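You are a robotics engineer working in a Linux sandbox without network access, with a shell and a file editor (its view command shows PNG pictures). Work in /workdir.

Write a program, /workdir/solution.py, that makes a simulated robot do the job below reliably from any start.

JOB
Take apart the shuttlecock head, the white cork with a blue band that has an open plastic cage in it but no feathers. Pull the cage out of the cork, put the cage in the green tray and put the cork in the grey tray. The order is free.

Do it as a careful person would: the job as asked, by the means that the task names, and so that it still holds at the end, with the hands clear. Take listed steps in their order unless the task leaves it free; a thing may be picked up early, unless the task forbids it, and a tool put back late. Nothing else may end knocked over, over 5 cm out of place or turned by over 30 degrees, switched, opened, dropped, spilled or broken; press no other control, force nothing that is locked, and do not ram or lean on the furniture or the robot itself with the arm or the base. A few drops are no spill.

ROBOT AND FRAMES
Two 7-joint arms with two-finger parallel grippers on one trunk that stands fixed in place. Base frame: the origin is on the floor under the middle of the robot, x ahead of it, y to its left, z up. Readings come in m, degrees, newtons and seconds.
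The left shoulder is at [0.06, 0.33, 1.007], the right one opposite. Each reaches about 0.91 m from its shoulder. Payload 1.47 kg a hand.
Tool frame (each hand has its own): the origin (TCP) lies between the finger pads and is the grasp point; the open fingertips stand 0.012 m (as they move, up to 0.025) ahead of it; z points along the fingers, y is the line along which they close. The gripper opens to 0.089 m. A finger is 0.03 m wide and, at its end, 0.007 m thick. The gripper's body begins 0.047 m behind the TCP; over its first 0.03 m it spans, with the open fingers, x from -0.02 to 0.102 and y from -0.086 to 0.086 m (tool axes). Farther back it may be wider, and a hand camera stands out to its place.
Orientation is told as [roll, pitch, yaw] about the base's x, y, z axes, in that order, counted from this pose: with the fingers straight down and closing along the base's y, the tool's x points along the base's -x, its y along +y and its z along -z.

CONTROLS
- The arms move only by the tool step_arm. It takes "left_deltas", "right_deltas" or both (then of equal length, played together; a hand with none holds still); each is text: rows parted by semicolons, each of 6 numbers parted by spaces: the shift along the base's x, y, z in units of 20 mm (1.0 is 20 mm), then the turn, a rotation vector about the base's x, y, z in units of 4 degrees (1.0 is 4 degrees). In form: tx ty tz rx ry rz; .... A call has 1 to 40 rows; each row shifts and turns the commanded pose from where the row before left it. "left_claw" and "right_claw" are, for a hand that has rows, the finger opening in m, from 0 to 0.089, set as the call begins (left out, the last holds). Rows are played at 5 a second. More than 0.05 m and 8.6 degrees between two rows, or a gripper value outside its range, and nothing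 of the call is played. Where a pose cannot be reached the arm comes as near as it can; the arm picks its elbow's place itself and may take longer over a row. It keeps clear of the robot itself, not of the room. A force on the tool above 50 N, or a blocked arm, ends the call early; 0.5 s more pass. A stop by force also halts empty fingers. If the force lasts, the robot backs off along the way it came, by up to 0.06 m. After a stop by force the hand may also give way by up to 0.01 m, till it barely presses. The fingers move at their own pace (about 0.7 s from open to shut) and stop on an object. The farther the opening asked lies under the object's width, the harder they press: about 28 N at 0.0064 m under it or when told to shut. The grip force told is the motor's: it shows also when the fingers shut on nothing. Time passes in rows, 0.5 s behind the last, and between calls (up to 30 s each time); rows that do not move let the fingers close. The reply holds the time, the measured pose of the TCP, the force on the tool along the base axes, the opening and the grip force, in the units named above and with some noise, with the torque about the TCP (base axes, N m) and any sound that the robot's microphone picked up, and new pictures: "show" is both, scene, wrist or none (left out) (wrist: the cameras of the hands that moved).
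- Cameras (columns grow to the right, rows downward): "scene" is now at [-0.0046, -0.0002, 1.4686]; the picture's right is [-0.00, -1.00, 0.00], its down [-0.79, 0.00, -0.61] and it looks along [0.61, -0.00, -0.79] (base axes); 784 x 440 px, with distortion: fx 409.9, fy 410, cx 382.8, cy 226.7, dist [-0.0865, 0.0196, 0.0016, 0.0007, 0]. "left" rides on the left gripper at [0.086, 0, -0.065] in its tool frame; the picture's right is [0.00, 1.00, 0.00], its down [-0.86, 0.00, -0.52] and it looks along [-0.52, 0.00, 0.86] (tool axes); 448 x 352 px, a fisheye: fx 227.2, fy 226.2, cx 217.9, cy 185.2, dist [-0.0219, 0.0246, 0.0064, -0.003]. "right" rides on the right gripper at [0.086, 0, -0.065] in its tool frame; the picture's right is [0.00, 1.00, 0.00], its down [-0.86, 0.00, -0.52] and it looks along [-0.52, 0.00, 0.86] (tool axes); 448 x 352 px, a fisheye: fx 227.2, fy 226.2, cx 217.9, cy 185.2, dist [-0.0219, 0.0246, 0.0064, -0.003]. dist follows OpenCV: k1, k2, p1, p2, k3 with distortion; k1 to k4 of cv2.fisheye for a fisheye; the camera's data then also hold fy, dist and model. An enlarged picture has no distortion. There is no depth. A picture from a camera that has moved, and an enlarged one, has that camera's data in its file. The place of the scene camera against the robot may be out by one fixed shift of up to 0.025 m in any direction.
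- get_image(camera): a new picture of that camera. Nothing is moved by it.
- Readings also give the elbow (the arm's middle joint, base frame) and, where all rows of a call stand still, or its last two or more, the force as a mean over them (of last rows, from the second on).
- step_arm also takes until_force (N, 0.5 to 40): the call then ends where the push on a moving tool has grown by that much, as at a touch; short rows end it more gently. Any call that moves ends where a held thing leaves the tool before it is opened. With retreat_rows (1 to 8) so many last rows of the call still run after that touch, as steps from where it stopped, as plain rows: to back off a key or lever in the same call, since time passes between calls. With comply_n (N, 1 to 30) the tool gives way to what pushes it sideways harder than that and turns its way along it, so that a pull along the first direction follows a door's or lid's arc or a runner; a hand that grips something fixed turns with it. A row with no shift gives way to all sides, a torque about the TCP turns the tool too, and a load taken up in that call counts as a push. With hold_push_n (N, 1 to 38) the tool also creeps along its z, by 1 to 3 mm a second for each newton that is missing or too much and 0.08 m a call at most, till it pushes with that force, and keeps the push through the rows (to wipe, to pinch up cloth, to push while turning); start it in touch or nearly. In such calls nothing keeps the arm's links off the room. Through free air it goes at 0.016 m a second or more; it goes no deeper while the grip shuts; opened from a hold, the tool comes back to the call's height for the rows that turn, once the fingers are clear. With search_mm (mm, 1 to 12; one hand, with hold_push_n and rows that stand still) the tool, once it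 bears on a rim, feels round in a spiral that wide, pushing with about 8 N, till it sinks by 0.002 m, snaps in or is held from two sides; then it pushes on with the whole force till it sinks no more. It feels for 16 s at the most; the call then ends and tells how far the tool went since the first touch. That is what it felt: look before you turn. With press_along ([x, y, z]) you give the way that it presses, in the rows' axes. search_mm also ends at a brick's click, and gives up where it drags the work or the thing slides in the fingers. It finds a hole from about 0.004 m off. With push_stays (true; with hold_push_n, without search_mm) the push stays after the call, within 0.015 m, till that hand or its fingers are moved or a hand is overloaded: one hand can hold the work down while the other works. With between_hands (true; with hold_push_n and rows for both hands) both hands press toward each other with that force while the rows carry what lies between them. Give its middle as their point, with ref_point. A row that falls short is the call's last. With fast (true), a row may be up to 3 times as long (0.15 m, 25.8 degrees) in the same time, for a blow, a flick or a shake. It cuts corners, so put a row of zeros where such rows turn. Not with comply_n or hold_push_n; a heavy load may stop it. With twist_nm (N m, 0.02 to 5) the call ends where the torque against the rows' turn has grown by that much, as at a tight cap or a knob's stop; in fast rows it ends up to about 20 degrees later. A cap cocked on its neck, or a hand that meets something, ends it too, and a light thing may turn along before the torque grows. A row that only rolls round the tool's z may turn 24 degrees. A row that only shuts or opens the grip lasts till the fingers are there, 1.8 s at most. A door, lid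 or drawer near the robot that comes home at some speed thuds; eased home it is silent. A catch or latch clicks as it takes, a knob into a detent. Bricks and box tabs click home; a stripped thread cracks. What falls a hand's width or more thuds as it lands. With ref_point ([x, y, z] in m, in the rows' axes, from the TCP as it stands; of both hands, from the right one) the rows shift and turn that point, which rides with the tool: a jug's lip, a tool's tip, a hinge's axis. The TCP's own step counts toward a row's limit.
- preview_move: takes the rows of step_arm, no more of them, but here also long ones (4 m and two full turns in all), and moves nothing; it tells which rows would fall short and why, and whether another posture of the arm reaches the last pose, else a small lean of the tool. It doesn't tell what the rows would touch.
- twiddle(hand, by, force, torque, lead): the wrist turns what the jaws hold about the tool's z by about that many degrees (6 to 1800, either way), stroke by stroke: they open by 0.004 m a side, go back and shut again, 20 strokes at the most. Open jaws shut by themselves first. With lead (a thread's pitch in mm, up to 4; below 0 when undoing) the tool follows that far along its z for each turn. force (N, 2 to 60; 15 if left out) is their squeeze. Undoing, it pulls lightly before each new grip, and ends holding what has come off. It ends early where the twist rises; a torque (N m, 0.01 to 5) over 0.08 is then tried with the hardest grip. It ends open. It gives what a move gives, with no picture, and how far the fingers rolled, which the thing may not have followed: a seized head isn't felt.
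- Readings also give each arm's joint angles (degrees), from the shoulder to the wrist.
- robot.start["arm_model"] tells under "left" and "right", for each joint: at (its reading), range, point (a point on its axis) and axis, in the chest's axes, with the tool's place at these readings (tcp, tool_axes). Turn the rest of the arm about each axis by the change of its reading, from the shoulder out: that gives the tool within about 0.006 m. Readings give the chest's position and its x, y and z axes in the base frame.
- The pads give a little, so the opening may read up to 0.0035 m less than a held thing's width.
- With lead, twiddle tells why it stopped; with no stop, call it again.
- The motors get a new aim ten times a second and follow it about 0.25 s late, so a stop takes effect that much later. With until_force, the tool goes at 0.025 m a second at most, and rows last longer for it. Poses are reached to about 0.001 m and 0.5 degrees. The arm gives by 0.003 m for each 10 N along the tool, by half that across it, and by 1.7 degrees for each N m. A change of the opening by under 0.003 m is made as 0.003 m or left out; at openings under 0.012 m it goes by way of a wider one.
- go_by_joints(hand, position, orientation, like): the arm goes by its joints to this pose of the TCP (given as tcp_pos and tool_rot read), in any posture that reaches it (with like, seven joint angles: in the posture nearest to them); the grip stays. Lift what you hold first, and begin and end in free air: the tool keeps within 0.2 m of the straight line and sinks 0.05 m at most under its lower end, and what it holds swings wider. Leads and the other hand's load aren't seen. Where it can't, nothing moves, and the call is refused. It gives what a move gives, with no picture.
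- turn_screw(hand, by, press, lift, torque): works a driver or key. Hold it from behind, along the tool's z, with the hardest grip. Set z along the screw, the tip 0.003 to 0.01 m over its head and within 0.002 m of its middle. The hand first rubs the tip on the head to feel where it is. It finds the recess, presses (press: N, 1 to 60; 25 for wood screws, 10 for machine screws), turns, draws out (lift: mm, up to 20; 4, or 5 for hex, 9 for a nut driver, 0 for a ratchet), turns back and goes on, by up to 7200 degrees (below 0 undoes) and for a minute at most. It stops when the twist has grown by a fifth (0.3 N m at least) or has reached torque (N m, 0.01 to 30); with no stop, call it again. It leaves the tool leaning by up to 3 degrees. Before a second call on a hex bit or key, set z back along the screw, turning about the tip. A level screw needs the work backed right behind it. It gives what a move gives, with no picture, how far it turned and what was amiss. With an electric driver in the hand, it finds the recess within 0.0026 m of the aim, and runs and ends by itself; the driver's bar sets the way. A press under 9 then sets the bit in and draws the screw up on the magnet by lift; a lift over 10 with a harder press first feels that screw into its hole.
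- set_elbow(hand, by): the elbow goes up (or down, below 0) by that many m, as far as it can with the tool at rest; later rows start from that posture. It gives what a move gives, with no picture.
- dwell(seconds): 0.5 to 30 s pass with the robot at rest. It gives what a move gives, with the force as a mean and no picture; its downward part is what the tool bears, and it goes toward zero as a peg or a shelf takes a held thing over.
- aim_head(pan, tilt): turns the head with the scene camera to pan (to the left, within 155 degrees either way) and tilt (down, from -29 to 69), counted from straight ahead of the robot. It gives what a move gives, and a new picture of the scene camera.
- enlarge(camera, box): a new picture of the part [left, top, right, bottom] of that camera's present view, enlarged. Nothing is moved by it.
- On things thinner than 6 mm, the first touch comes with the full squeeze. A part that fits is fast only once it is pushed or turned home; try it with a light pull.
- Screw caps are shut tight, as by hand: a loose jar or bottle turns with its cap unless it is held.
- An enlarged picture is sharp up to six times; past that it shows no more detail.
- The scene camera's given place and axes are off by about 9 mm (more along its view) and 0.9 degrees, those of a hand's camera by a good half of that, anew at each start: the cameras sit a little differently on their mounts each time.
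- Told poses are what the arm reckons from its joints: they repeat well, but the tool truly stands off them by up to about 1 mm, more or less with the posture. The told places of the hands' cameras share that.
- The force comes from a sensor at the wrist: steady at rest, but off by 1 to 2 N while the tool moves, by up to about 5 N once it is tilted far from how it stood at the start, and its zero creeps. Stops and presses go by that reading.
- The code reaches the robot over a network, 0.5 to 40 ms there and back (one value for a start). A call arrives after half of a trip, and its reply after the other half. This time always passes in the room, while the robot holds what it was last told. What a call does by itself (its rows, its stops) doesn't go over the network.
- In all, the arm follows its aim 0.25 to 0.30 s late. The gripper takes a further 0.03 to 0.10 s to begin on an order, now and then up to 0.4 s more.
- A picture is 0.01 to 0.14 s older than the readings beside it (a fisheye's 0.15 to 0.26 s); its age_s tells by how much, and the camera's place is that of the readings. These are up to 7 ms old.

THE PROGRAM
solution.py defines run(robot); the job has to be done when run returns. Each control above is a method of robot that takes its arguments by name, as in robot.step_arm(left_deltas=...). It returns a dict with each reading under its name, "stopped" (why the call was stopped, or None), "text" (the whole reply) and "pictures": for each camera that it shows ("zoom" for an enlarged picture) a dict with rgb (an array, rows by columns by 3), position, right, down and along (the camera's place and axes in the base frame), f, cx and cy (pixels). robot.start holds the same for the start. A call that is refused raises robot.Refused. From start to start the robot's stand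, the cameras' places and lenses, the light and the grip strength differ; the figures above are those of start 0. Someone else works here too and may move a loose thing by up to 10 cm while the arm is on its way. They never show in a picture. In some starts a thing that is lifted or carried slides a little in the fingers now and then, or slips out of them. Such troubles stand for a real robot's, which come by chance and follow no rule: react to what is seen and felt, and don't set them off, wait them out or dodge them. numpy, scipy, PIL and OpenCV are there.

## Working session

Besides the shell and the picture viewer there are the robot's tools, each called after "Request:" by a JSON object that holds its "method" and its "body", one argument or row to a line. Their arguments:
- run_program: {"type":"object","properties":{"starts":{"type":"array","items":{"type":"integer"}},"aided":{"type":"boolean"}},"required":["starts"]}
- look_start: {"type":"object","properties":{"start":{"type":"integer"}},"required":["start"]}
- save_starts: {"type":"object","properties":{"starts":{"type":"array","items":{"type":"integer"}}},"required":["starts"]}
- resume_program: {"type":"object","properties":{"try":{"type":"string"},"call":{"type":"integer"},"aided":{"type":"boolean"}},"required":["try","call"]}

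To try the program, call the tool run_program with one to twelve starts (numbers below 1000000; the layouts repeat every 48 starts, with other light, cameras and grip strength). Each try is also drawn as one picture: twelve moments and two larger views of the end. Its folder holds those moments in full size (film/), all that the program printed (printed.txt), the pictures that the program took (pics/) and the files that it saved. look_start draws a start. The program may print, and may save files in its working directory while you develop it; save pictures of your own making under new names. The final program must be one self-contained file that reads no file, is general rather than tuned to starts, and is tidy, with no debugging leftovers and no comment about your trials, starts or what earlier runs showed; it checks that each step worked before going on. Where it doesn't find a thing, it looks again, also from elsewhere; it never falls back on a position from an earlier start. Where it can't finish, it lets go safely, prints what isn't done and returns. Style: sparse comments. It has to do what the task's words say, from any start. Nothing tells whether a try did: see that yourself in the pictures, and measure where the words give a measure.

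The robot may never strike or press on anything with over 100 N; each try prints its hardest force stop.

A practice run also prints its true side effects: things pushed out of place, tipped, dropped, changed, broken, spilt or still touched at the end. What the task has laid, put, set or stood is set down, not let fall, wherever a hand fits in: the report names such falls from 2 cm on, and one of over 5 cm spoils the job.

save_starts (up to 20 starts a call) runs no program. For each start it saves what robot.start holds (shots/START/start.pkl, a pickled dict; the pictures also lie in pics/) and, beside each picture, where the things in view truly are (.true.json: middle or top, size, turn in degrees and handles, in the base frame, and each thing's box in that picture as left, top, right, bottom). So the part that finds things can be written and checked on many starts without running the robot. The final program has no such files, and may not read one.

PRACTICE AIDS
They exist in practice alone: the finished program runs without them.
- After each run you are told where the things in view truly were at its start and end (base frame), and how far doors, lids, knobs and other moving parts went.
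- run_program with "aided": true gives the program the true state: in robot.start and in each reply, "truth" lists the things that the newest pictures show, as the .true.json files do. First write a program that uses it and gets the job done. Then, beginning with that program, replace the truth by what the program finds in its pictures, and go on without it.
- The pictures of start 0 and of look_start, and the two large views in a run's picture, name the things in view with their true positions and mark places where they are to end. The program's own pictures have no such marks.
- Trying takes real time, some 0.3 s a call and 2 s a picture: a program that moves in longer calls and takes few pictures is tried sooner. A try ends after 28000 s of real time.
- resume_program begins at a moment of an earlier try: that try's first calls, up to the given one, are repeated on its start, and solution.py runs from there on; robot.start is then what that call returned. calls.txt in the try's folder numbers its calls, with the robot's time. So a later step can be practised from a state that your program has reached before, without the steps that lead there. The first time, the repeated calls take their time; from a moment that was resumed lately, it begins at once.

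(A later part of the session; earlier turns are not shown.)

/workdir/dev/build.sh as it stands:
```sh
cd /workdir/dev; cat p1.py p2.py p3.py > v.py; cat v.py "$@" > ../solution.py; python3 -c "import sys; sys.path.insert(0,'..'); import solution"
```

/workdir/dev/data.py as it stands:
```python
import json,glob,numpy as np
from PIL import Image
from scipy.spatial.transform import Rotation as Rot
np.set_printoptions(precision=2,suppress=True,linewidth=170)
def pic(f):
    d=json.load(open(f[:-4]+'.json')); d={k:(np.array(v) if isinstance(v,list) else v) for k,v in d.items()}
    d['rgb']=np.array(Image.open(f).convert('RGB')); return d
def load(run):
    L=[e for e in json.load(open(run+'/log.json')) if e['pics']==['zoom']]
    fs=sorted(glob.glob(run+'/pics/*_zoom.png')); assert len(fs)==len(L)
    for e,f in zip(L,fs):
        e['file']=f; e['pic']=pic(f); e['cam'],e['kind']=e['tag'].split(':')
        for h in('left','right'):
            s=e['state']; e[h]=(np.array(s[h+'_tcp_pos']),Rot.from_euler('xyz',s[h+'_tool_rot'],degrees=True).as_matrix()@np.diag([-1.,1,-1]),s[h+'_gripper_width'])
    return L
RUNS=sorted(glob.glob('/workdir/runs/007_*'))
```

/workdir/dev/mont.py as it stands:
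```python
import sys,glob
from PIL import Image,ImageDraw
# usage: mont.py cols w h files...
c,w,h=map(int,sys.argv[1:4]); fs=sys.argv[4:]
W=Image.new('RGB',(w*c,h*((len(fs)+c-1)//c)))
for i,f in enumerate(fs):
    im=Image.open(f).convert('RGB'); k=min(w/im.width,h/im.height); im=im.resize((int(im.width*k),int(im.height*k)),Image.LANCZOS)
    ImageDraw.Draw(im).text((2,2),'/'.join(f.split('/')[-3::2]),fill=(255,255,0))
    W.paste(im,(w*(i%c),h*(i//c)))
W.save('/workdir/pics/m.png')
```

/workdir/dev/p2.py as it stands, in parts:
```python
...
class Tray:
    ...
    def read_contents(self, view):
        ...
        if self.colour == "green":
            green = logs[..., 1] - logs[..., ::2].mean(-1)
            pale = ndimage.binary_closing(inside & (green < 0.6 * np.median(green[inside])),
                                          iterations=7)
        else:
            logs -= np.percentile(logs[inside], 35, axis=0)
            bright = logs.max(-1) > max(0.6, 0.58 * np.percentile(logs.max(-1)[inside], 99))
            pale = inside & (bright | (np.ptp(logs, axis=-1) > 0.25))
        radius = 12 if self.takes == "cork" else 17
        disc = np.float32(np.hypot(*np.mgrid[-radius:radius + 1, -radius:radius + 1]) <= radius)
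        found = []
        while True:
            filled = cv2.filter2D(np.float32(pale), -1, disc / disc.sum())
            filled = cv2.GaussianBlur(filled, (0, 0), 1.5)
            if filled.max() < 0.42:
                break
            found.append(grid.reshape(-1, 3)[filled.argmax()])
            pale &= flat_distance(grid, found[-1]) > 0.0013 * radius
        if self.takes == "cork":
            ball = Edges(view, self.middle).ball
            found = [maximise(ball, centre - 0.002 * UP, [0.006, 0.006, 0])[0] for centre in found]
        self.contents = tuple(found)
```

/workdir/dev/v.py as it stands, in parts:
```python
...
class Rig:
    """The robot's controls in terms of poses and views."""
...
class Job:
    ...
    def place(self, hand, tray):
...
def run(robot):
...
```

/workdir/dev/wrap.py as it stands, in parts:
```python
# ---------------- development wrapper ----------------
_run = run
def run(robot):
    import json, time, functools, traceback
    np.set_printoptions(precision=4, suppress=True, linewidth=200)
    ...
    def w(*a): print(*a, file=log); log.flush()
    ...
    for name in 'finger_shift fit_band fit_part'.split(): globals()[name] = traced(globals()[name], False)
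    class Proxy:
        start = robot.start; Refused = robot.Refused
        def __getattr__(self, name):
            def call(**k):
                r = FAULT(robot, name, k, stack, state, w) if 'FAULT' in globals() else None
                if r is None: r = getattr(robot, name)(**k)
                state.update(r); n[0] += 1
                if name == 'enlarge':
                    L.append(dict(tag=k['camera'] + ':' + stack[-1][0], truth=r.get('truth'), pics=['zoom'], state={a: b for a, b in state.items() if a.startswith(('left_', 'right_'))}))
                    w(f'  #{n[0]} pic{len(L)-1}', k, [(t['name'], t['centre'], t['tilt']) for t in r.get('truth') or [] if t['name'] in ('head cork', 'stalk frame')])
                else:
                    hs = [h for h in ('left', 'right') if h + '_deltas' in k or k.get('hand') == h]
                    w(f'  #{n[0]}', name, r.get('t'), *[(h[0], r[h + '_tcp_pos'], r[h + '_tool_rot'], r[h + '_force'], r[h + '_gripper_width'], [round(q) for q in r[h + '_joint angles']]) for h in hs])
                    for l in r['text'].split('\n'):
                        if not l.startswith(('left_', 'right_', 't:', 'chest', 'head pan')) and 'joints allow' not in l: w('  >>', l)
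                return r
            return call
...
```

View /workdir/pics/m.png

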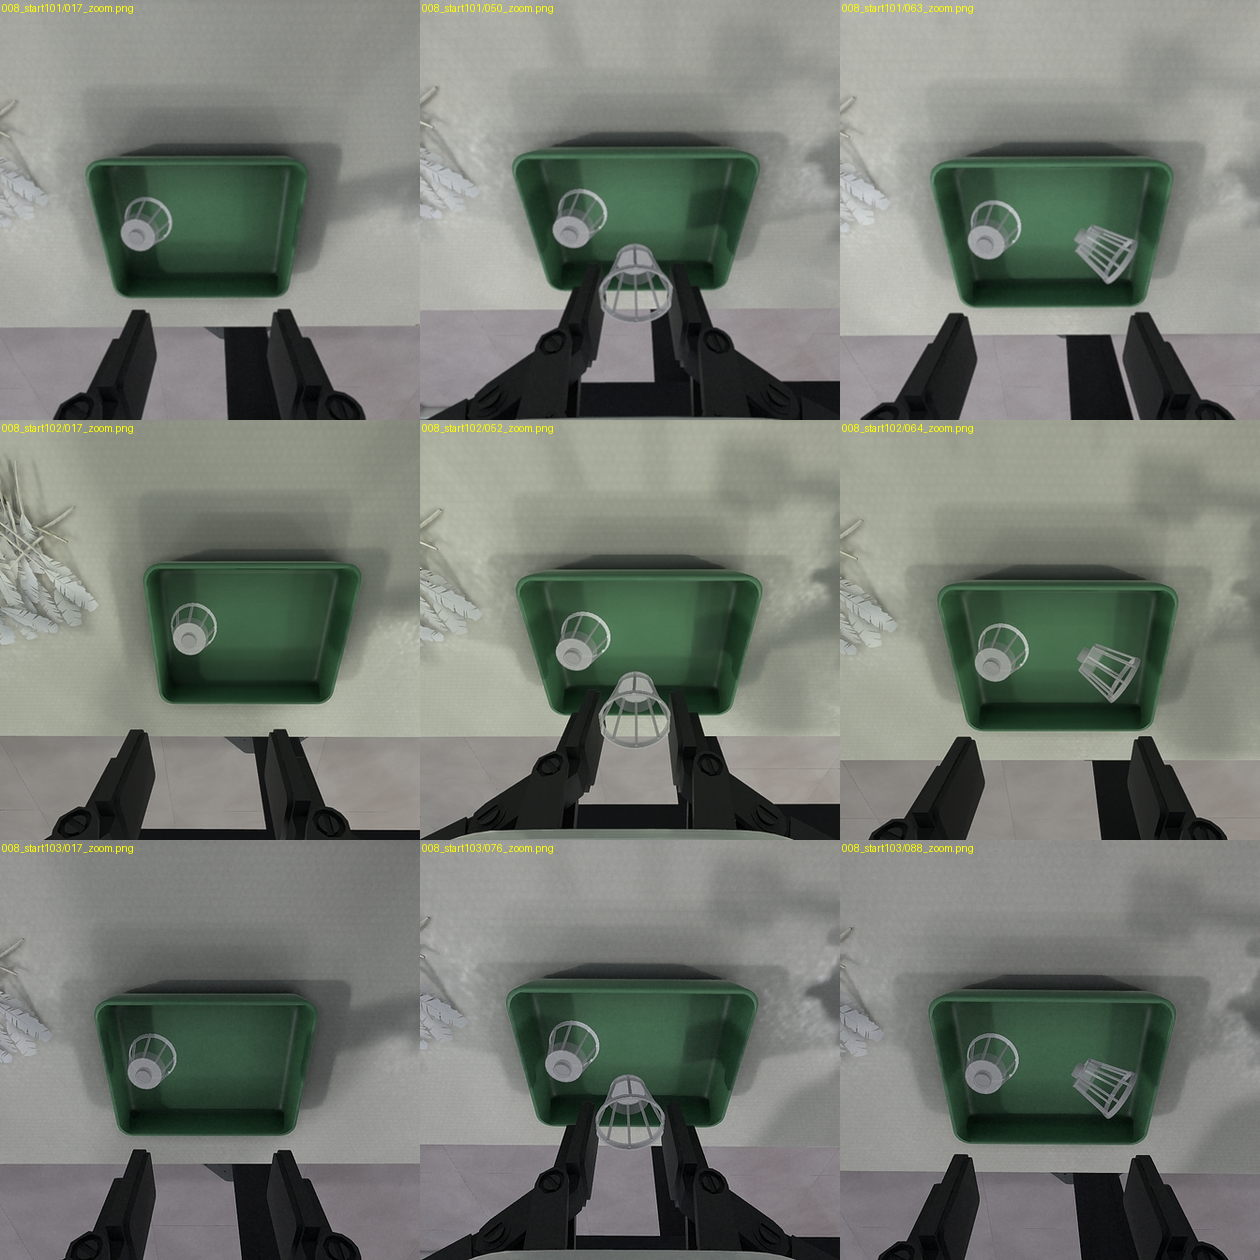

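```bash
cd /workdir/dev && python3 - <<'E'
s=open('p2.py').read()
s=s.replace("""        radius = 12 if self.takes == "cork" else 17
""","""        radius, spacing = (12, 0.0156) if self.takes == "cork" else (17, 0.030)
""").replace("> 0.0013 * radius","> spacing")
open('p2.py','w').write(s)
s=open('wrap.py').read()
s=s.replace("""    class Proxy:""","""    _look = Rig.look
    def look(self, *a, **k):
        v = _look(self, *a, **k)
        L[-1].update(place=v.place.tolist(), table=float(JOB[0].table) if JOB else None)
        if v.visible.min() < 0.5: cv2.imwrite(f'vis{len(L)-1}.png', np.uint8(v.visible * 255))
        return v
    Rig.look = look
    _init = Job.__init__
    def init(self, robot):
        _init(self, robot); JOB.append(self)
    Job.__init__ = init
    class Proxy:""").replace("_run = run\n","_run = run\nJOB = []\n")
s=s.replace("""                    for l in r['text']""","""                    if r['stopped'] or 'heard' in r['text']: w('  KEYS', repr(r['stopped']), {a: r[a] for a in r if not a.startswith(('left_', 'right_', 'chest', 'head ')) and a not in ('text', 'pictures', 'truth', 'stopped')})
                    for l in r['text']""")
open('wrap.py','w').write(s)
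E
sh build.sh wrap.py; python3 ev3.py
```

```text
left:hover 6 [ 0.41  0.37 -0.46 83.38  1.41  0.6 ] [-0.13 -0.28 -1.89 82.93  1.36  0.55] [ 0.83  1.62  0.47 83.69  1.47  0.67]
right:hover 6 [-0.12  0.38  0.45 83.54  1.5   0.6 ] [-0.89 -0.34 -0.44 82.78  1.47  0.53] [ 0.59  0.94  1.77 84.18  1.53  0.67]
left:tray 6 [-0.54 -0.42  0.    0.11  2.   20.1  34.53  0.61] [-0.88 -1.37  0.   -0.17  2.   18.31 32.09  0.54] [-0.05  0.54  0.    0.39  2.   21.88 37.46  0.66]
left:trayafter 6 [ 0.02 -0.43  0.47 -0.03  2.   10.09 14.96  0.55] [-0.82 -1.41 -0.22 -0.47  2.    9.03 13.43  0.49] [ 0.69  0.73  0.98  0.23  2.   10.85 16.    0.6 ]
right:tray 6 [-0.58  0.35  0.   -0.2   4.    1.06  1.34  1.07] [-0.85 -0.65  0.   -0.65  4.    0.84  0.95  1.  ] [-0.37  1.33  0.    0.22  4.    1.42  1.8   1.12]
right:trayafter 6 [-0.78  0.66 -0.48  0.21  5.    1.57  3.85  1.02] [-1.38 -0.69 -2.13 -0.26  5.    0.58  0.88  0.97] [0.47 1.79 1.17 0.79 5.   2.69 6.9  1.09]
```

Request:
{"method": "run_program", "body": {
  "starts": [104,105,106,107,108,109,110,111,112,113,114,115]
}}

```text
start 104: the program ran to its end; ended at 166 s after 86 calls; force stops 0; side effects: none; picture: runs/009_start104/film.png
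truly, at the start (base frame, m): head cork middle [0.773, 0.011, 0.763], turned 84.0 degrees; stalk frame middle [0.776, 0.037, 0.766], turned 84.0 degrees; frames tray middle [0.62, 0.18, 0.767], turned -90.0 degrees; corks tray middle [0.64, -0.2, 0.765], turned -90.0 degrees; stalk frame middle [0.625, 0.225, 0.774], turned -90.0 degrees; blue-banded cork middle [0.622, -0.161, 0.765], turned 70.0 degrees; blue-banded cork middle [0.657, -0.163, 0.765], turned -70.0 degrees; blue-banded cork middle [0.653, -0.196, 0.765], turned -55.0 degrees; blue-banded cork middle [0.649, -0.229, 0.765], turned -40.0 degrees; feather middle [0.666, 0.33, 0.761], turned -140.0 degrees; feather middle [0.659, 0.333, 0.752], turned -170.0 degrees; feather middle [0.676, 0.331, 0.762], turned -145.0 degrees; feather middle [0.64, 0.375, 0.761], turned -122.0 degrees; feather middle [0.662, 0.35, 0.752], turned -172.0 degrees; feather middle [0.669, 0.364, 0.768], turned 175.0 degrees; feather middle [0.647, 0.377, 0.753], turned -168.0 degrees
truly, at the end (base frame, m): head cork middle [0.616, -0.223, 0.766], turned 1.0 degrees; stalk frame middle [0.607, 0.135, 0.769], turned -154.0 degrees; frames tray middle [0.62, 0.18, 0.767], turned -90.0 degrees; corks tray middle [0.64, -0.2, 0.765], turned -90.0 degrees; feather middle [0.656, 0.4, 0.762], turned 153.0 degrees; feather middle [0.652, 0.441, 0.752], turned 178.0 degrees; feather middle [0.65, 0.425, 0.752], turned 167.0 degrees; feather middle [0.669, 0.382, 0.767], turned 157.0 degrees; feather middle [0.678, 0.424, 0.759], turned 120.0 degrees; feather middle [0.675, 0.404, 0.761], turned 178.0 degrees; feather middle [0.644, 0.396, 0.752], turned -174.0 degrees; feather middle [0.683, 0.426, 0.755], turned 176.0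 degrees; feather middle [0.669, 0.364, 0.768], turned 175.0 degrees; feather middle [0.64, 0.375, 0.761], turned -122.0 degrees; feather middle [0.647, 0.377, 0.753], turned -168.0 degrees; feather middle [0.673, 0.355, 0.762], turned 126.0 degrees
Done.

start 105: the program ran to its end; ended at 161 s after 84 calls; force stops 0; side effects: none; picture: runs/009_start105/film.png
truly, at the start (base frame, m): head cork middle [0.773, 0.061, 0.763], turned 84.0 degrees; stalk frame middle [0.776, 0.087, 0.766], turned 84.0 degrees; frames tray middle [0.62, 0.23, 0.767], turned -90.0 degrees; corks tray middle [0.64, -0.15, 0.765], turned -90.0 degrees; blue-banded cork middle [0.622, -0.111, 0.765], turned 70.0 degrees; blue-banded cork middle [0.649, -0.179, 0.765], turned -40.0 degrees; blue-banded cork middle [0.653, -0.146, 0.765], turned -55.0 degrees; blue-banded cork middle [0.657, -0.113, 0.765], turned -70.0 degrees; stalk frame middle [0.625, 0.275, 0.774], turned -90.0 degrees; feather middle [0.667, 0.38, 0.761], turned -140.0 degrees; feather middle [0.66, 0.383, 0.752], turned -170.0 degrees; feather middle [0.641, 0.425, 0.761], turned -122.0 degrees; feather middle [0.662, 0.4, 0.752], turned -172.0 degrees; feather middle [0.669, 0.414, 0.768], turned 175.0 degrees
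truly, at the end (base frame, m): head cork middle [0.615, -0.174, 0.766], turned 0.0 degrees; stalk frame middle [0.62, 0.192, 0.769], turned -180.0 degrees; frames tray middle [0.62, 0.23, 0.767], turned -90.0 degrees; corks tray middle [0.64, -0.15, 0.765], turned -90.0 degrees; feather middle [0.669, 0.432, 0.767], turned 157.0 degrees; feather middle [0.657, 0.45, 0.762], turned 153.0 degrees; feather middle [0.669, 0.414, 0.768], turned 175.0 degrees; feather middle [0.641, 0.425, 0.761], turned -122.0 degrees; feather middle [0.644, 0.446, 0.752], turned -174.0 degrees; feather middle [0.675, 0.454, 0.761], turned 178.0 degrees; feather middle [0.65, 0.475, 0.752], turned 167.0 degrees; feather middle [0.652, 0.491, 0.752], turned 178.0 degrees; feather middle [0.683, 0.476, 0.755], turned 176.0 degrees; feather middle [0.677, 0.399, 0.76], turned 165.0 degrees; feather middle [0.662, 0.4, 0.752], turned -172.0 degrees; feather middle [0.667, 0.38, 0.761], turned -140.0 degrees
Done.

start 106: the program ran to its end; ended at 122 s after 67 calls; force stops 0; side effects: none; picture: runs/009_start106/film.png
truly, at the start (base frame, m): head cork middle [0.773, -0.039, 0.763], turned 84.0 degrees; stalk frame middle [0.776, -0.013, 0.766], turned 84.0 degrees; frames tray middle [0.62, 0.13, 0.767], turned -90.0 degrees; corks tray middle [0.64, -0.25, 0.765], turned -90.0 degrees; blue-banded cork middle [0.649, -0.279, 0.765], turned -40.0 degrees; blue-banded cork middle [0.653, -0.246, 0.765], turned -55.0 degrees; blue-banded cork middle [0.622, -0.211, 0.765], turned 70.0 degrees; blue-banded cork middle [0.657, -0.213, 0.765], turned -70.0 degrees; clear tape roll middle [0.777, -0.202, 0.757], turned -90.0 degrees; stalk frame middle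 [0.625, 0.175, 0.774], turned -90.0 degrees; feather middle [0.818, -0.37, 0.752], turned -98.0 degrees; feather middle [0.835, -0.367, 0.753], turned -85.0 degrees; bare cork middle [0.844, -0.155, 0.763], turned -90.0 degrees; feather middle [0.667, 0.28, 0.761], turned -140.0 degrees; feather middle [0.66, 0.283, 0.752], turned -170.0 degrees; black-banded cork middle [0.854, -0.099, 0.762], turned -31.0 degrees
truly, at the end (base frame, m): head cork middle [0.616, -0.275, 0.767], turned 3.0 degrees; stalk frame middle [0.614, 0.092, 0.769], turned -155.0 degrees; frames tray middle [0.62, 0.13, 0.767], turned -90.0 degrees; corks tray middle [0.64, -0.25, 0.765], turned -90.0 degrees; feather middle [0.652, 0.391, 0.752], turned 178.0 degrees; feather middle [0.667, 0.492, 0.752], turned -54.0 degrees; feather middle [0.65, 0.375, 0.752], turned 167.0 degrees; feather middle [0.679, 0.383, 0.758], turned 122.0 degrees; feather middle [0.678, 0.373, 0.759], turned 120.0 degrees; feather middle [0.657, 0.35, 0.762], turned 153.0 degrees; feather middle [0.683, 0.376, 0.755], turned 176.0 degrees; feather middle [0.683, 0.36, 0.757], turned 142.0 degrees; feather middle [0.675, 0.354, 0.761], turned 178.0 degrees; feather middle [0.669, 0.332, 0.767], turned 157.0 degrees; feather middle [0.644, 0.346, 0.752], turned -174.0 degrees; feather middle [0.708, 0.391, 0.753], turned 142.0 degrees
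Done.

start 107: the program ran to its end; ended at 127 s after 69 calls; force stops 0; side effects: none; picture: runs/009_start107/film.png
truly, at the start (base frame, m): head cork middle [0.723, 0.011, 0.763], turned 84.0 degrees; stalk frame middle [0.726, 0.037, 0.766], turned 84.0 degrees; frames tray middle [0.57, 0.18, 0.767], turned -90.0 degrees; corks tray middle [0.59, -0.2, 0.765], turned -90.0 degrees; stalk frame middle [0.575, 0.225, 0.774], turned -90.0 degrees; blue-banded cork middle [0.572, -0.161, 0.765], turned 70.0 degrees; feather middle [0.617, 0.33, 0.761], turned -140.0 degrees; blue-banded cork middle [0.603, -0.196, 0.765], turned -55.0 degrees; blue-banded cork middle [0.599, -0.229, 0.765], turned -40.0 degrees; feather middle [0.591, 0.375, 0.761], turned -122.0 degrees; feather middle [0.61, 0.333, 0.752], turned -170.0 degrees; feather middle [0.627, 0.331, 0.762], turned -145.0 degrees; blue-banded cork middle [0.607, -0.163, 0.765], turned -70.0 degrees; feather middle [0.619, 0.364, 0.768], turned 175.0 degrees; feather middle [0.612, 0.35, 0.752], turned -172.0 degrees; feather middle [0.603, 0.366, 0.753], turned -170.0 degrees
truly, at the end (base frame, m): head cork middle [0.566, -0.223, 0.766], turned 2.0 degrees; stalk frame middle [0.562, 0.143, 0.769], turned -133.0 degrees; frames tray middle [0.57, 0.18, 0.767], turned -90.0 degrees; corks tray middle [0.59, -0.2, 0.765], turned -90.0 degrees; feather middle [0.628, 0.423, 0.759], turned 120.0 degrees; feather middle [0.629, 0.433, 0.758], turned 122.0 degrees; feather middle [0.607, 0.4, 0.762], turned 153.0 degrees; feather middle [0.633, 0.426, 0.755], turned 176.0 degrees; feather middle [0.619, 0.382, 0.767], turned 157.0 degrees; feather middle [0.634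, 0.393, 0.764], turned -154.0 degrees; feather middle [0.625, 0.404, 0.761], turned 178.0 degrees; feather middle [0.633, 0.41, 0.757], turned 142.0 degrees; feather middle [0.602, 0.441, 0.752], turned 178.0 degrees; feather middle [0.6, 0.425, 0.752], turned 167.0 degrees; feather middle [0.654, 0.429, 0.754], turned 136.0 degrees; feather middle [0.656, 0.374, 0.766], turned 172.0 degrees
Done.

start 108: the program ran to its end; ended at 164 s after 86 calls; force stops 0; side effects: none; picture: runs/009_start108/film.png
truly, at the start (base frame, m): head cork middle [0.823, 0.011, 0.763], turned 84.0 degrees; stalk frame middle [0.826, 0.037, 0.766], turned 84.0 degrees; frames tray middle [0.67, 0.18, 0.767], turned -90.0 degrees; corks tray middle [0.69, -0.2, 0.765], turned -90.0 degrees; blue-banded cork middle [0.672, -0.161, 0.765], turned 70.0 degrees; blue-banded cork middle [0.703, -0.196, 0.765], turned -55.0 degrees; blue-banded cork middle [0.699, -0.229, 0.765], turned -40.0 degrees; blue-banded cork middle [0.707, -0.163, 0.765], turned -70.0 degrees; stalk frame middle [0.675, 0.225, 0.774], turned -90.0 degrees
truly, at the end (base frame, m): head cork middle [0.665, -0.224, 0.767], turned 2.0 degrees; stalk frame middle [0.662, 0.143, 0.769], turned -175.0 degrees; frames tray middle [0.67, 0.18, 0.767], turned -90.0 degrees; corks tray middle [0.69, -0.2, 0.765], turned -90.0 degrees; feather middle [0.7, 0.425, 0.752], turned 167.0 degrees; feather middle [0.702, 0.441, 0.752], turned 178.0 degrees; feather middle [0.707, 0.4, 0.762], turned 153.0 degrees; feather middle [0.694, 0.396, 0.752], turned -174.0 degrees; feather middle [0.719, 0.382, 0.767], turned 157.0 degrees; feather middle [0.691, 0.375, 0.761], turned -122.0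 degrees; feather middle [0.725, 0.404, 0.761], turned 178.0 degrees; feather middle [0.697, 0.376, 0.753], turned -168.0 degrees; feather middle [0.719, 0.364, 0.768], turned 175.0 degrees; feather middle [0.733, 0.426, 0.755], turned 176.0 degrees; feather middle [0.734, 0.393, 0.764], turned -154.0 degrees; feather middle [0.723, 0.355, 0.762], turned 126.0 degrees
Done.

start 109: the program ran to its end; ended at 163 s after 83 calls; force stops 0; side effects: none; picture: runs/009_start109/film.png
truly, at the start (base frame, m): head cork middle [0.773, 0.011, 0.763], turned 84.0 degrees; stalk frame middle [0.776, 0.037, 0.766], turned 84.0 degrees; frames tray middle [0.62, 0.18, 0.767], turned -90.0 degrees; corks tray middle [0.64, -0.2, 0.765], turned -90.0 degrees; stalk frame middle [0.625, 0.225, 0.774], turned -90.0 degrees; blue-banded cork middle [0.622, -0.161, 0.765], turned 70.0 degrees; feather middle [0.667, 0.33, 0.761], turned -140.0 degrees; feather middle [0.66, 0.333, 0.752], turned -170.0 degrees; feather middle [0.641, 0.375, 0.761], turned -122.0 degrees; blue-banded cork middle [0.649, -0.229, 0.765], turned -40.0 degrees; feather middle [0.677, 0.331, 0.762], turned -145.0 degrees; blue-banded cork middle [0.653, -0.196, 0.765], turned -55.0 degrees; feather middle [0.662, 0.35, 0.752], turned -172.0 degrees; feather middle [0.647, 0.376, 0.753], turned -168.0 degrees; feather middle [0.669, 0.364, 0.768], turned 175.0 degrees; blue-banded cork middle [0.657, -0.163, 0.765], turned -70.0 degrees
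truly, at the end (base frame, m): head cork middle [0.615, -0.224, 0.766], turned -1.0 degrees; stalk frame middle [0.611, 0.142, 0.769], turned -147.0 degrees; frames tray middle [0.62, 0.18, 0.767], turned -90.0 degrees; corks tray middle [0.64, -0.2, 0.765], turned -90.0 degrees; feather middle [0.657, 0.4, 0.762], turned 153.0 degrees; feather middle [0.652, 0.441, 0.752], turned 178.0 degrees; feather middle [0.65, 0.425, 0.752], turned 167.0 degrees; feather middle [0.669, 0.382, 0.767], turned 157.0 degrees; feather middle [0.678, 0.423, 0.759], turned 120.0 degrees; feather middle [0.679, 0.433, 0.758], turned 122.0 degrees; feather middle [0.675, 0.404, 0.761], turned 178.0 degrees; feather middle [0.644, 0.396, 0.752], turned -174.0 degrees; feather middle [0.683, 0.426, 0.755], turned 176.0 degrees; feather middle [0.684, 0.393, 0.764], turned -154.0 degrees; feather middle [0.683, 0.41, 0.757], turned 142.0 degrees; feather middle [0.669, 0.364, 0.768], turned 175.0 degrees
Done.

start 110: the program ran to its end; ended at 164 s after 85 calls; force stops 0; side effects: none; picture: runs/009_start110/film.png
truly, at the start (base frame, m): head cork middle [0.773, 0.061, 0.763], turned 84.0 degrees; stalk frame middle [0.776, 0.087, 0.766], turned 84.0 degrees; frames tray middle [0.62, 0.23, 0.767], turned -90.0 degrees; corks tray middle [0.64, -0.15, 0.765], turned -90.0 degrees; blue-banded cork middle [0.622, -0.111, 0.765], turned 70.0 degrees; stalk frame middle [0.625, 0.275, 0.774], turned -90.0 degrees; blue-banded cork middle [0.653, -0.146, 0.765], turned -55.0 degrees; blue-banded cork middle [0.649, -0.179, 0.765], turned -40.0 degrees; blue-banded cork middle [0.657, -0.113, 0.765], turned -70.0 degrees; feather middle [0.667,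 0.38, 0.761], turned -140.0 degrees; feather middle [0.66, 0.383, 0.752], turned -170.0 degrees; feather middle [0.677, 0.381, 0.762], turned -145.0 degrees; feather middle [0.641, 0.425, 0.761], turned -122.0 degrees; feather middle [0.662, 0.4, 0.752], turned -172.0 degrees; feather middle [0.669, 0.414, 0.768], turned 175.0 degrees; feather middle [0.647, 0.426, 0.753], turned -168.0 degrees
truly, at the end (base frame, m): head cork middle [0.614, -0.173, 0.767], turned 1.0 degrees; stalk frame middle [0.622, 0.21, 0.774], turned -129.0 degrees; frames tray middle [0.62, 0.23, 0.767], turned -90.0 degrees; corks tray middle [0.64, -0.15, 0.765], turned -90.0 degrees; feather middle [0.669, 0.432, 0.767], turned 157.0 degrees; feather middle [0.657, 0.45, 0.762], turned 153.0 degrees; feather middle [0.669, 0.414, 0.768], turned 175.0 degrees; feather middle [0.641, 0.425, 0.761], turned -122.0 degrees; feather middle [0.644, 0.446, 0.752], turned -174.0 degrees; feather middle [0.647, 0.426, 0.753], turned -168.0 degrees; feather middle [0.675, 0.454, 0.761], turned 178.0 degrees; feather middle [0.673, 0.405, 0.762], turned 126.0 degrees; feather middle [0.693, 0.415, 0.769], turned -175.0 degrees; feather middle [0.65, 0.475, 0.752], turned 167.0 degrees; feather middle [0.652, 0.491, 0.752], turned 178.0 degrees; feather middle [0.706, 0.424, 0.766], turned 172.0 degrees
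Done.

start 111: the program ran to its end; ended at 124 s after 67 calls; force stops 0; side effects: none; picture: runs/009_start111/film.png
truly, at the start (base frame, m): head cork middle [0.773, -0.039, 0.763], turned 84.0 degrees; stalk frame middle [0.776, -0.013, 0.766], turned 84.0 degrees; frames tray middle [0.62, 0.13, 0.767], turned -90.0 degrees; corks tray middle [0.64, -0.25, 0.765], turned -90.0 degrees; blue-banded cork middle [0.622, -0.211, 0.765], turned 70.0 degrees; stalk frame middle [0.625, 0.175, 0.774], turned -90.0 degrees; blue-banded cork middle [0.649, -0.279, 0.765], turned -40.0 degrees; blue-banded cork middle [0.653, -0.246, 0.765], turned -55.0 degrees; blue-banded cork middle [0.657, -0.213, 0.765], turned -70.0 degrees
truly, at the end (base frame, m): head cork middle [0.616, -0.273, 0.767], turned -2.0 degrees; stalk frame middle [0.613, 0.092, 0.769], turned -151.0 degrees; frames tray middle [0.62, 0.13, 0.767], turned -90.0 degrees; corks tray middle [0.64, -0.25, 0.765], turned -90.0 degrees; feather middle [0.652, 0.391, 0.752], turned 178.0 degrees; feather middle [0.667, 0.492, 0.752], turned -54.0 degrees; feather middle [0.65, 0.375, 0.752], turned 167.0 degrees; feather middle [0.679, 0.383, 0.758], turned 122.0 degrees; feather middle [0.678, 0.373, 0.759], turned 120.0 degrees; feather middle [0.657, 0.35, 0.762], turned 153.0 degrees; feather middle [0.683, 0.376, 0.755], turned 176.0 degrees; feather middle [0.683, 0.36, 0.757], turned 142.0 degrees; feather middle [0.675, 0.354, 0.761], turned 178.0 degrees; feather middle [0.669, 0.332, 0.767], turned 157.0 degrees; feather middle [0.644, 0.346, 0.752], turned -174.0 degrees; feather middle [0.708, 0.391, 0.753], turned 142.0 degrees
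Done.

start 112: the program ran to its end; ended at 126 s after 69 calls; force stops 0; side effects: none; picture: runs/009_start112/film.png
truly, at the start (base frame, m): head cork middle [0.723, 0.011, 0.763], turned 84.0 degrees; stalk frame middle [0.726, 0.037, 0.766], turned 84.0 degrees; frames tray middle [0.57, 0.18, 0.767], turned -90.0 degrees; corks tray middle [0.59, -0.2, 0.765], turned -90.0 degrees; stalk frame middle [0.575, 0.225, 0.774], turned -90.0 degrees; feather middle [0.616, 0.33, 0.761], turned -140.0 degrees; feather middle [0.59, 0.375, 0.761], turned -122.0 degrees; feather middle [0.609, 0.333, 0.752], turned -170.0 degrees; feather middle [0.626, 0.331, 0.762], turned -145.0 degrees; feather middle [0.612, 0.35, 0.752], turned -172.0 degrees; feather middle [0.619, 0.364, 0.768], turned 175.0 degrees; feather middle [0.597, 0.377, 0.753], turned -168.0 degrees; feather middle [0.627, 0.349, 0.76], turned 165.0 degrees; feather middle [0.623, 0.355, 0.762], turned 126.0 degrees; feather middle [0.619, 0.382, 0.767], turned 157.0 degrees; feather middle [0.594, 0.396, 0.752], turned -174.0 degrees
truly, at the end (base frame, m): head cork middle [0.565, -0.224, 0.767], turned 2.0 degrees; stalk frame middle [0.561, 0.141, 0.769], turned -146.0 degrees; frames tray middle [0.57, 0.18, 0.767], turned -90.0 degrees; corks tray middle [0.59, -0.2, 0.765], turned -90.0 degrees; feather middle [0.628, 0.424, 0.759], turned 120.0 degrees; feather middle [0.629, 0.433, 0.758], turned 122.0 degrees; feather middle [0.606, 0.4, 0.762], turned 153.0 degrees; feather middle [0.619, 0.382, 0.767], turned 157.0 degrees; feather middle [0.634, 0.393, 0.764], turned -154.0 degrees; feather middle [0.633, 0.426, 0.755], turned 176.0 degrees;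 feather middle [0.625, 0.404, 0.761], turned 178.0 degrees; feather middle [0.633, 0.411, 0.757], turned 142.0 degrees; feather middle [0.602, 0.441, 0.752], turned 178.0 degrees; feather middle [0.6, 0.425, 0.752], turned 167.0 degrees; feather middle [0.654, 0.429, 0.754], turned 136.0 degrees; feather middle [0.656, 0.374, 0.766], turned 172.0 degrees
Done.

start 113: the program ran to its end; ended at 162 s after 83 calls; force stops 0; side effects: none; picture: runs/009_start113/film.png
truly, at the start (base frame, m): head cork middle [0.823, 0.011, 0.763], turned 84.0 degrees; stalk frame middle [0.826, 0.037, 0.766], turned 84.0 degrees; frames tray middle [0.67, 0.18, 0.767], turned -90.0 degrees; corks tray middle [0.69, -0.2, 0.765], turned -90.0 degrees; stalk frame middle [0.675, 0.225, 0.774], turned -90.0 degrees; blue-banded cork middle [0.672, -0.161, 0.765], turned 70.0 degrees; blue-banded cork middle [0.699, -0.229, 0.765], turned -40.0 degrees; blue-banded cork middle [0.703, -0.196, 0.765], turned -55.0 degrees; blue-banded cork middle [0.707, -0.163, 0.765], turned -70.0 degrees; feather middle [0.717, 0.33, 0.761], turned -140.0 degrees; feather middle [0.71, 0.333, 0.752], turned -170.0 degrees; feather middle [0.691, 0.375, 0.761], turned -122.0 degrees; feather middle [0.712, 0.35, 0.752], turned -172.0 degrees; feather middle [0.697, 0.376, 0.753], turned -168.0 degrees; feather middle [0.719, 0.364, 0.768], turned 175.0 degrees; feather middle [0.727, 0.349, 0.76], turned 165.0 degrees
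truly, at the end (base frame, m): head cork middle [0.672, -0.223, 0.766], turned 0.0 degrees; stalk frame middle [0.652, 0.138, 0.769], turned -106.0 degrees; frames tray middle [0.67, 0.18, 0.767], turned -90.0 degrees; corks tray middle [0.69, -0.2, 0.765], turned -90.0 degrees; feather middle [0.702, 0.441, 0.752], turned 178.0 degrees; feather middle [0.7, 0.425, 0.752], turned 167.0 degrees; feather middle [0.707, 0.4, 0.762], turned 153.0 degrees; feather middle [0.694, 0.396, 0.752], turned -174.0 degrees; feather middle [0.719, 0.382, 0.767], turned 157.0 degrees; feather middle [0.691, 0.375, 0.761], turned -122.0 degrees; feather middle [0.725, 0.404, 0.761], turned 178.0 degrees; feather middle [0.697, 0.376, 0.753], turned -168.0 degrees; feather middle [0.719, 0.364, 0.768], turned 175.0 degrees; feather middle [0.733, 0.426, 0.755], turned 176.0 degrees; feather middle [0.723, 0.355, 0.762], turned 126.0 degrees; feather middle [0.743, 0.365, 0.769], turned -175.0 degrees
Done.

start 114: the program ran to its end; ended at 161 s after 84 calls; force stops 0; side effects: none; picture: runs/009_start114/film.png
truly, at the start (base frame, m): head cork middle [0.773, 0.011, 0.763], turned 84.0 degrees; stalk frame middle [0.776, 0.037, 0.766], turned 84.0 degrees; frames tray middle [0.62, 0.18, 0.767], turned -90.0 degrees; corks tray middle [0.64, -0.2, 0.765], turned -90.0 degrees; stalk frame middle [0.625, 0.225, 0.774], turned -90.0 degrees; feather middle [0.64, 0.375, 0.761], turned -122.0 degrees; feather middle [0.666, 0.33, 0.761], turned -140.0 degrees; feather middle [0.659, 0.333, 0.752], turned -170.0 degrees; feather middle [0.662, 0.35, 0.752], turned -172.0 degrees; feather middle [0.676, 0.331, 0.762], turned -145.0 degrees;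 feather middle [0.647, 0.377, 0.753], turned -168.0 degrees; feather middle [0.669, 0.364, 0.768], turned 175.0 degrees; feather middle [0.644, 0.396, 0.752], turned -174.0 degrees; feather middle [0.673, 0.355, 0.762], turned 126.0 degrees; feather middle [0.677, 0.349, 0.76], turned 165.0 degrees; feather middle [0.669, 0.382, 0.767], turned 157.0 degrees
truly, at the end (base frame, m): head cork middle [0.616, -0.223, 0.767], turned 3.0 degrees; stalk frame middle [0.61, 0.141, 0.769], turned -142.0 degrees; frames tray middle [0.62, 0.18, 0.767], turned -90.0 degrees; corks tray middle [0.64, -0.2, 0.765], turned -90.0 degrees; feather middle [0.656, 0.4, 0.762], turned 153.0 degrees; feather middle [0.652, 0.441, 0.752], turned 178.0 degrees; feather middle [0.65, 0.425, 0.752], turned 167.0 degrees; feather middle [0.669, 0.382, 0.767], turned 157.0 degrees; feather middle [0.678, 0.424, 0.759], turned 120.0 degrees; feather middle [0.679, 0.433, 0.758], turned 122.0 degrees; feather middle [0.675, 0.404, 0.761], turned 178.0 degrees; feather middle [0.644, 0.396, 0.752], turned -174.0 degrees; feather middle [0.683, 0.426, 0.755], turned 176.0 degrees; feather middle [0.684, 0.393, 0.764], turned -154.0 degrees; feather middle [0.683, 0.411, 0.757], turned 142.0 degrees; feather middle [0.669, 0.364, 0.768], turned 175.0 degrees
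Done.

start 115: the program ran to its end; ended at 165 s after 85 calls; force stops 0; side effects: none; picture: runs/009_start115/film.png
truly, at the start (base frame, m): head cork middle [0.773, 0.061, 0.763], turned 84.0 degrees; stalk frame middle [0.776, 0.087, 0.766], turned 84.0 degrees; frames tray middle [0.62, 0.23, 0.767], turned -90.0 degrees; corks tray middle [0.64, -0.15, 0.765], turned -90.0 degrees; blue-banded cork middle [0.622, -0.111, 0.765], turned 70.0 degrees; blue-banded cork middle [0.649, -0.179, 0.765], turned -40.0 degrees; blue-banded cork middle [0.653, -0.146, 0.765], turned -55.0 degrees; blue-banded cork middle [0.657, -0.113, 0.765], turned -70.0 degrees; stalk frame middle [0.625, 0.275, 0.774], turned -90.0 degrees; feather middle [0.667, 0.38, 0.761], turned -140.0 degrees; feather middle [0.66, 0.383, 0.752], turned -170.0 degrees; feather middle [0.641, 0.425, 0.761], turned -122.0 degrees; clear tape roll middle [0.777, -0.102, 0.757], turned -90.0 degrees; feather middle [0.677, 0.381, 0.762], turned -145.0 degrees; feather middle [0.662, 0.4, 0.752], turned -172.0 degrees
truly, at the end (base frame, m): head cork middle [0.615, -0.175, 0.766], turned -2.0 degrees; stalk frame middle [0.609, 0.193, 0.769], turned -78.0 degrees; frames tray middle [0.62, 0.23, 0.767], turned -90.0 degrees; corks tray middle [0.64, -0.15, 0.765], turned -90.0 degrees; feather middle [0.669, 0.432, 0.767], turned 157.0 degrees; feather middle [0.669, 0.414, 0.768], turned 175.0 degrees; feather middle [0.657, 0.45, 0.762], turned 153.0 degrees; feather middle [0.641, 0.425, 0.761], turned -122.0 degrees; feather middle [0.644, 0.446, 0.752], turned -174.0 degrees; feather middle [0.647, 0.426, 0.753], turned -168.0 degrees; feather middle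 [0.675, 0.454, 0.761], turned 178.0 degrees; feather middle [0.693, 0.415, 0.769], turned -175.0 degrees; feather middle [0.65, 0.475, 0.752], turned 167.0 degrees; feather middle [0.652, 0.491, 0.752], turned 178.0 degrees; feather middle [0.683, 0.46, 0.757], turned 142.0 degrees; feather middle [0.683, 0.476, 0.755], turned 176.0 degrees
Done.
```

```bash
cd /workdir && grep -h ">>\|KEYS\|SETBACK\|< lower" runs/009_*/log.txt | sed 's/[0-9.]\+/N/g' | sort | uniq -c; for r in runs/009_*; do echo $r $(grep "^< inspect" $r/log.txt | grep -o "n=[0-9]") $(grep "< placing_pose" $r/log.txt | sed 's/.*=> //') $(grep "< measure_load" $r/log.txt | sed 's/.*=> //'); done; grep "< lower" runs/009_*/log.txt
```

```text
     12   >> heard: pop
      1   >> stopped in row N (left hand): the force on the tool changed by as much as was asked; the commanded pose now lies on the row's line, as far along as the tool got
      1   KEYS "stopped in row N (left hand): the force on the tool changed by as much as was asked; the commanded pose now lies on the row's line, as far along as the tool got" {'t': N, "left joints allow a turn about the tool's z of": [N, -N], 'stopped in row N (left hand)': "the force on the tool changed by as much as was asked; the commanded pose now lies on the row's line, as far along as the tool got"}
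     12   KEYS None {'t': N, "left joints allow a turn about the tool's z of": [N, -N], 'heard': 'pop'}
      1 < lower N left ([N N N ] N N) => N
runs/009_start104 n=4 n=1 n=1 n=2 n=4 n=5 ([0.6146 0.1506 0.8023] 51.5872 25.9786) ([ 0.6178 -0.223 0.7915] 1.2685 28.2914) True True
runs/009_start105 n=4 n=1 n=1 n=2 n=4 n=5 ([0.6165 0.1996 0.8022] 51.5586 27.4099) ([ 0.619 -0.175 0.7918] -0.0676 31.5262) True True
runs/009_start106 n=4 n=1 n=1 n=2 n=4 n=5 ([0.615 0.0999 0.802 ] 52.0462 25.8524) ([ 0.6181 -0.2746 0.7907] 2.5648 27.0380) True True
runs/009_start107 n=4 n=1 n=1 n=2 n=4 n=5 ([0.5661 0.1513 0.804 ] 52.5341 19.8347) ([ 0.5679 -0.2227 0.7917] 2.3459 29.6527) True True
runs/009_start108 n=4 n=1 n=1 n=2 n=4 n=5 ([0.6661 0.1516 0.8021] 52.6375 24.2388) ([ 0.667 -0.2249 0.7899] 2.5059 25.6663) True True
runs/009_start109 n=4 n=1 n=1 n=2 n=4 n=5 ([0.616 0.1521 0.8013] 52.2215 20.6936) ([ 0.6164 -0.2226 0.789 ] -0.7900 31.6963) True True
runs/009_start110 n=4 n=1 n=1 n=2 n=4 n=5 ([0.6145 0.2003 0.802 ] 50.6456 23.8999) ([ 0.615 -0.1725 0.7889] 1.0207 25.1276) True False
runs/009_start111 n=4 n=1 n=1 n=2 n=4 n=5 ([0.6154 0.1019 0.8017] 52.4043 27.3975) ([ 0.6187 -0.2735 0.7922] 0.3804 25.6224) True True
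runs/009_start112 n=4 n=1 n=1 n=2 n=4 n=5 ([0.5655 0.1509 0.8023] 52.2186 23.4325) ([ 0.5679 -0.2242 0.7907] 2.2587 26.3246) True True
runs/009_start113 n=4 n=1 n=1 n=2 n=4 n=5 ([0.6647 0.1505 0.8042] 50.6292 22.9860) ([ 0.6701 -0.2236 0.7934] 0.8625 33.4362) True True
runs/009_start114 n=4 n=1 n=1 n=2 n=4 n=5 ([0.6159 0.1514 0.8027] 51.2527 24.7963) ([ 0.6177 -0.2227 0.7906] 2.2007 30.2113) True True
runs/009_start115 n=4 n=1 n=1 n=2 n=4 n=5 ([0.6157 0.2007 0.8033] 52.1551 22.8628) ([ 0.6186 -0.1756 0.7897] 0.0817 36.6351) True True
runs/009_start107/log.txt:< lower . left ([0.5661 0.1513 0.804 ] 52.5341 19.8347) => 0.0073
```

```bash
cd /workdir && python3 - <<'E'
import sys; sys.path.insert(0,'dev')
from data import *
fs=[]
for n in (107,110,113,115):
    L=load(f'runs/009_start{n}')
    li=[e['file'] for e in L if e['tag']=='left:inspect']
    ml=[e['file'] for e in L if e['tag']=='right:measure_load']
    fs+=[ml[0],li[1],li[2],ml[1]]
import subprocess; subprocess.run(['python3','dev/mont.py','4','330','330']+fs)
E
```

```text
(no output)
```

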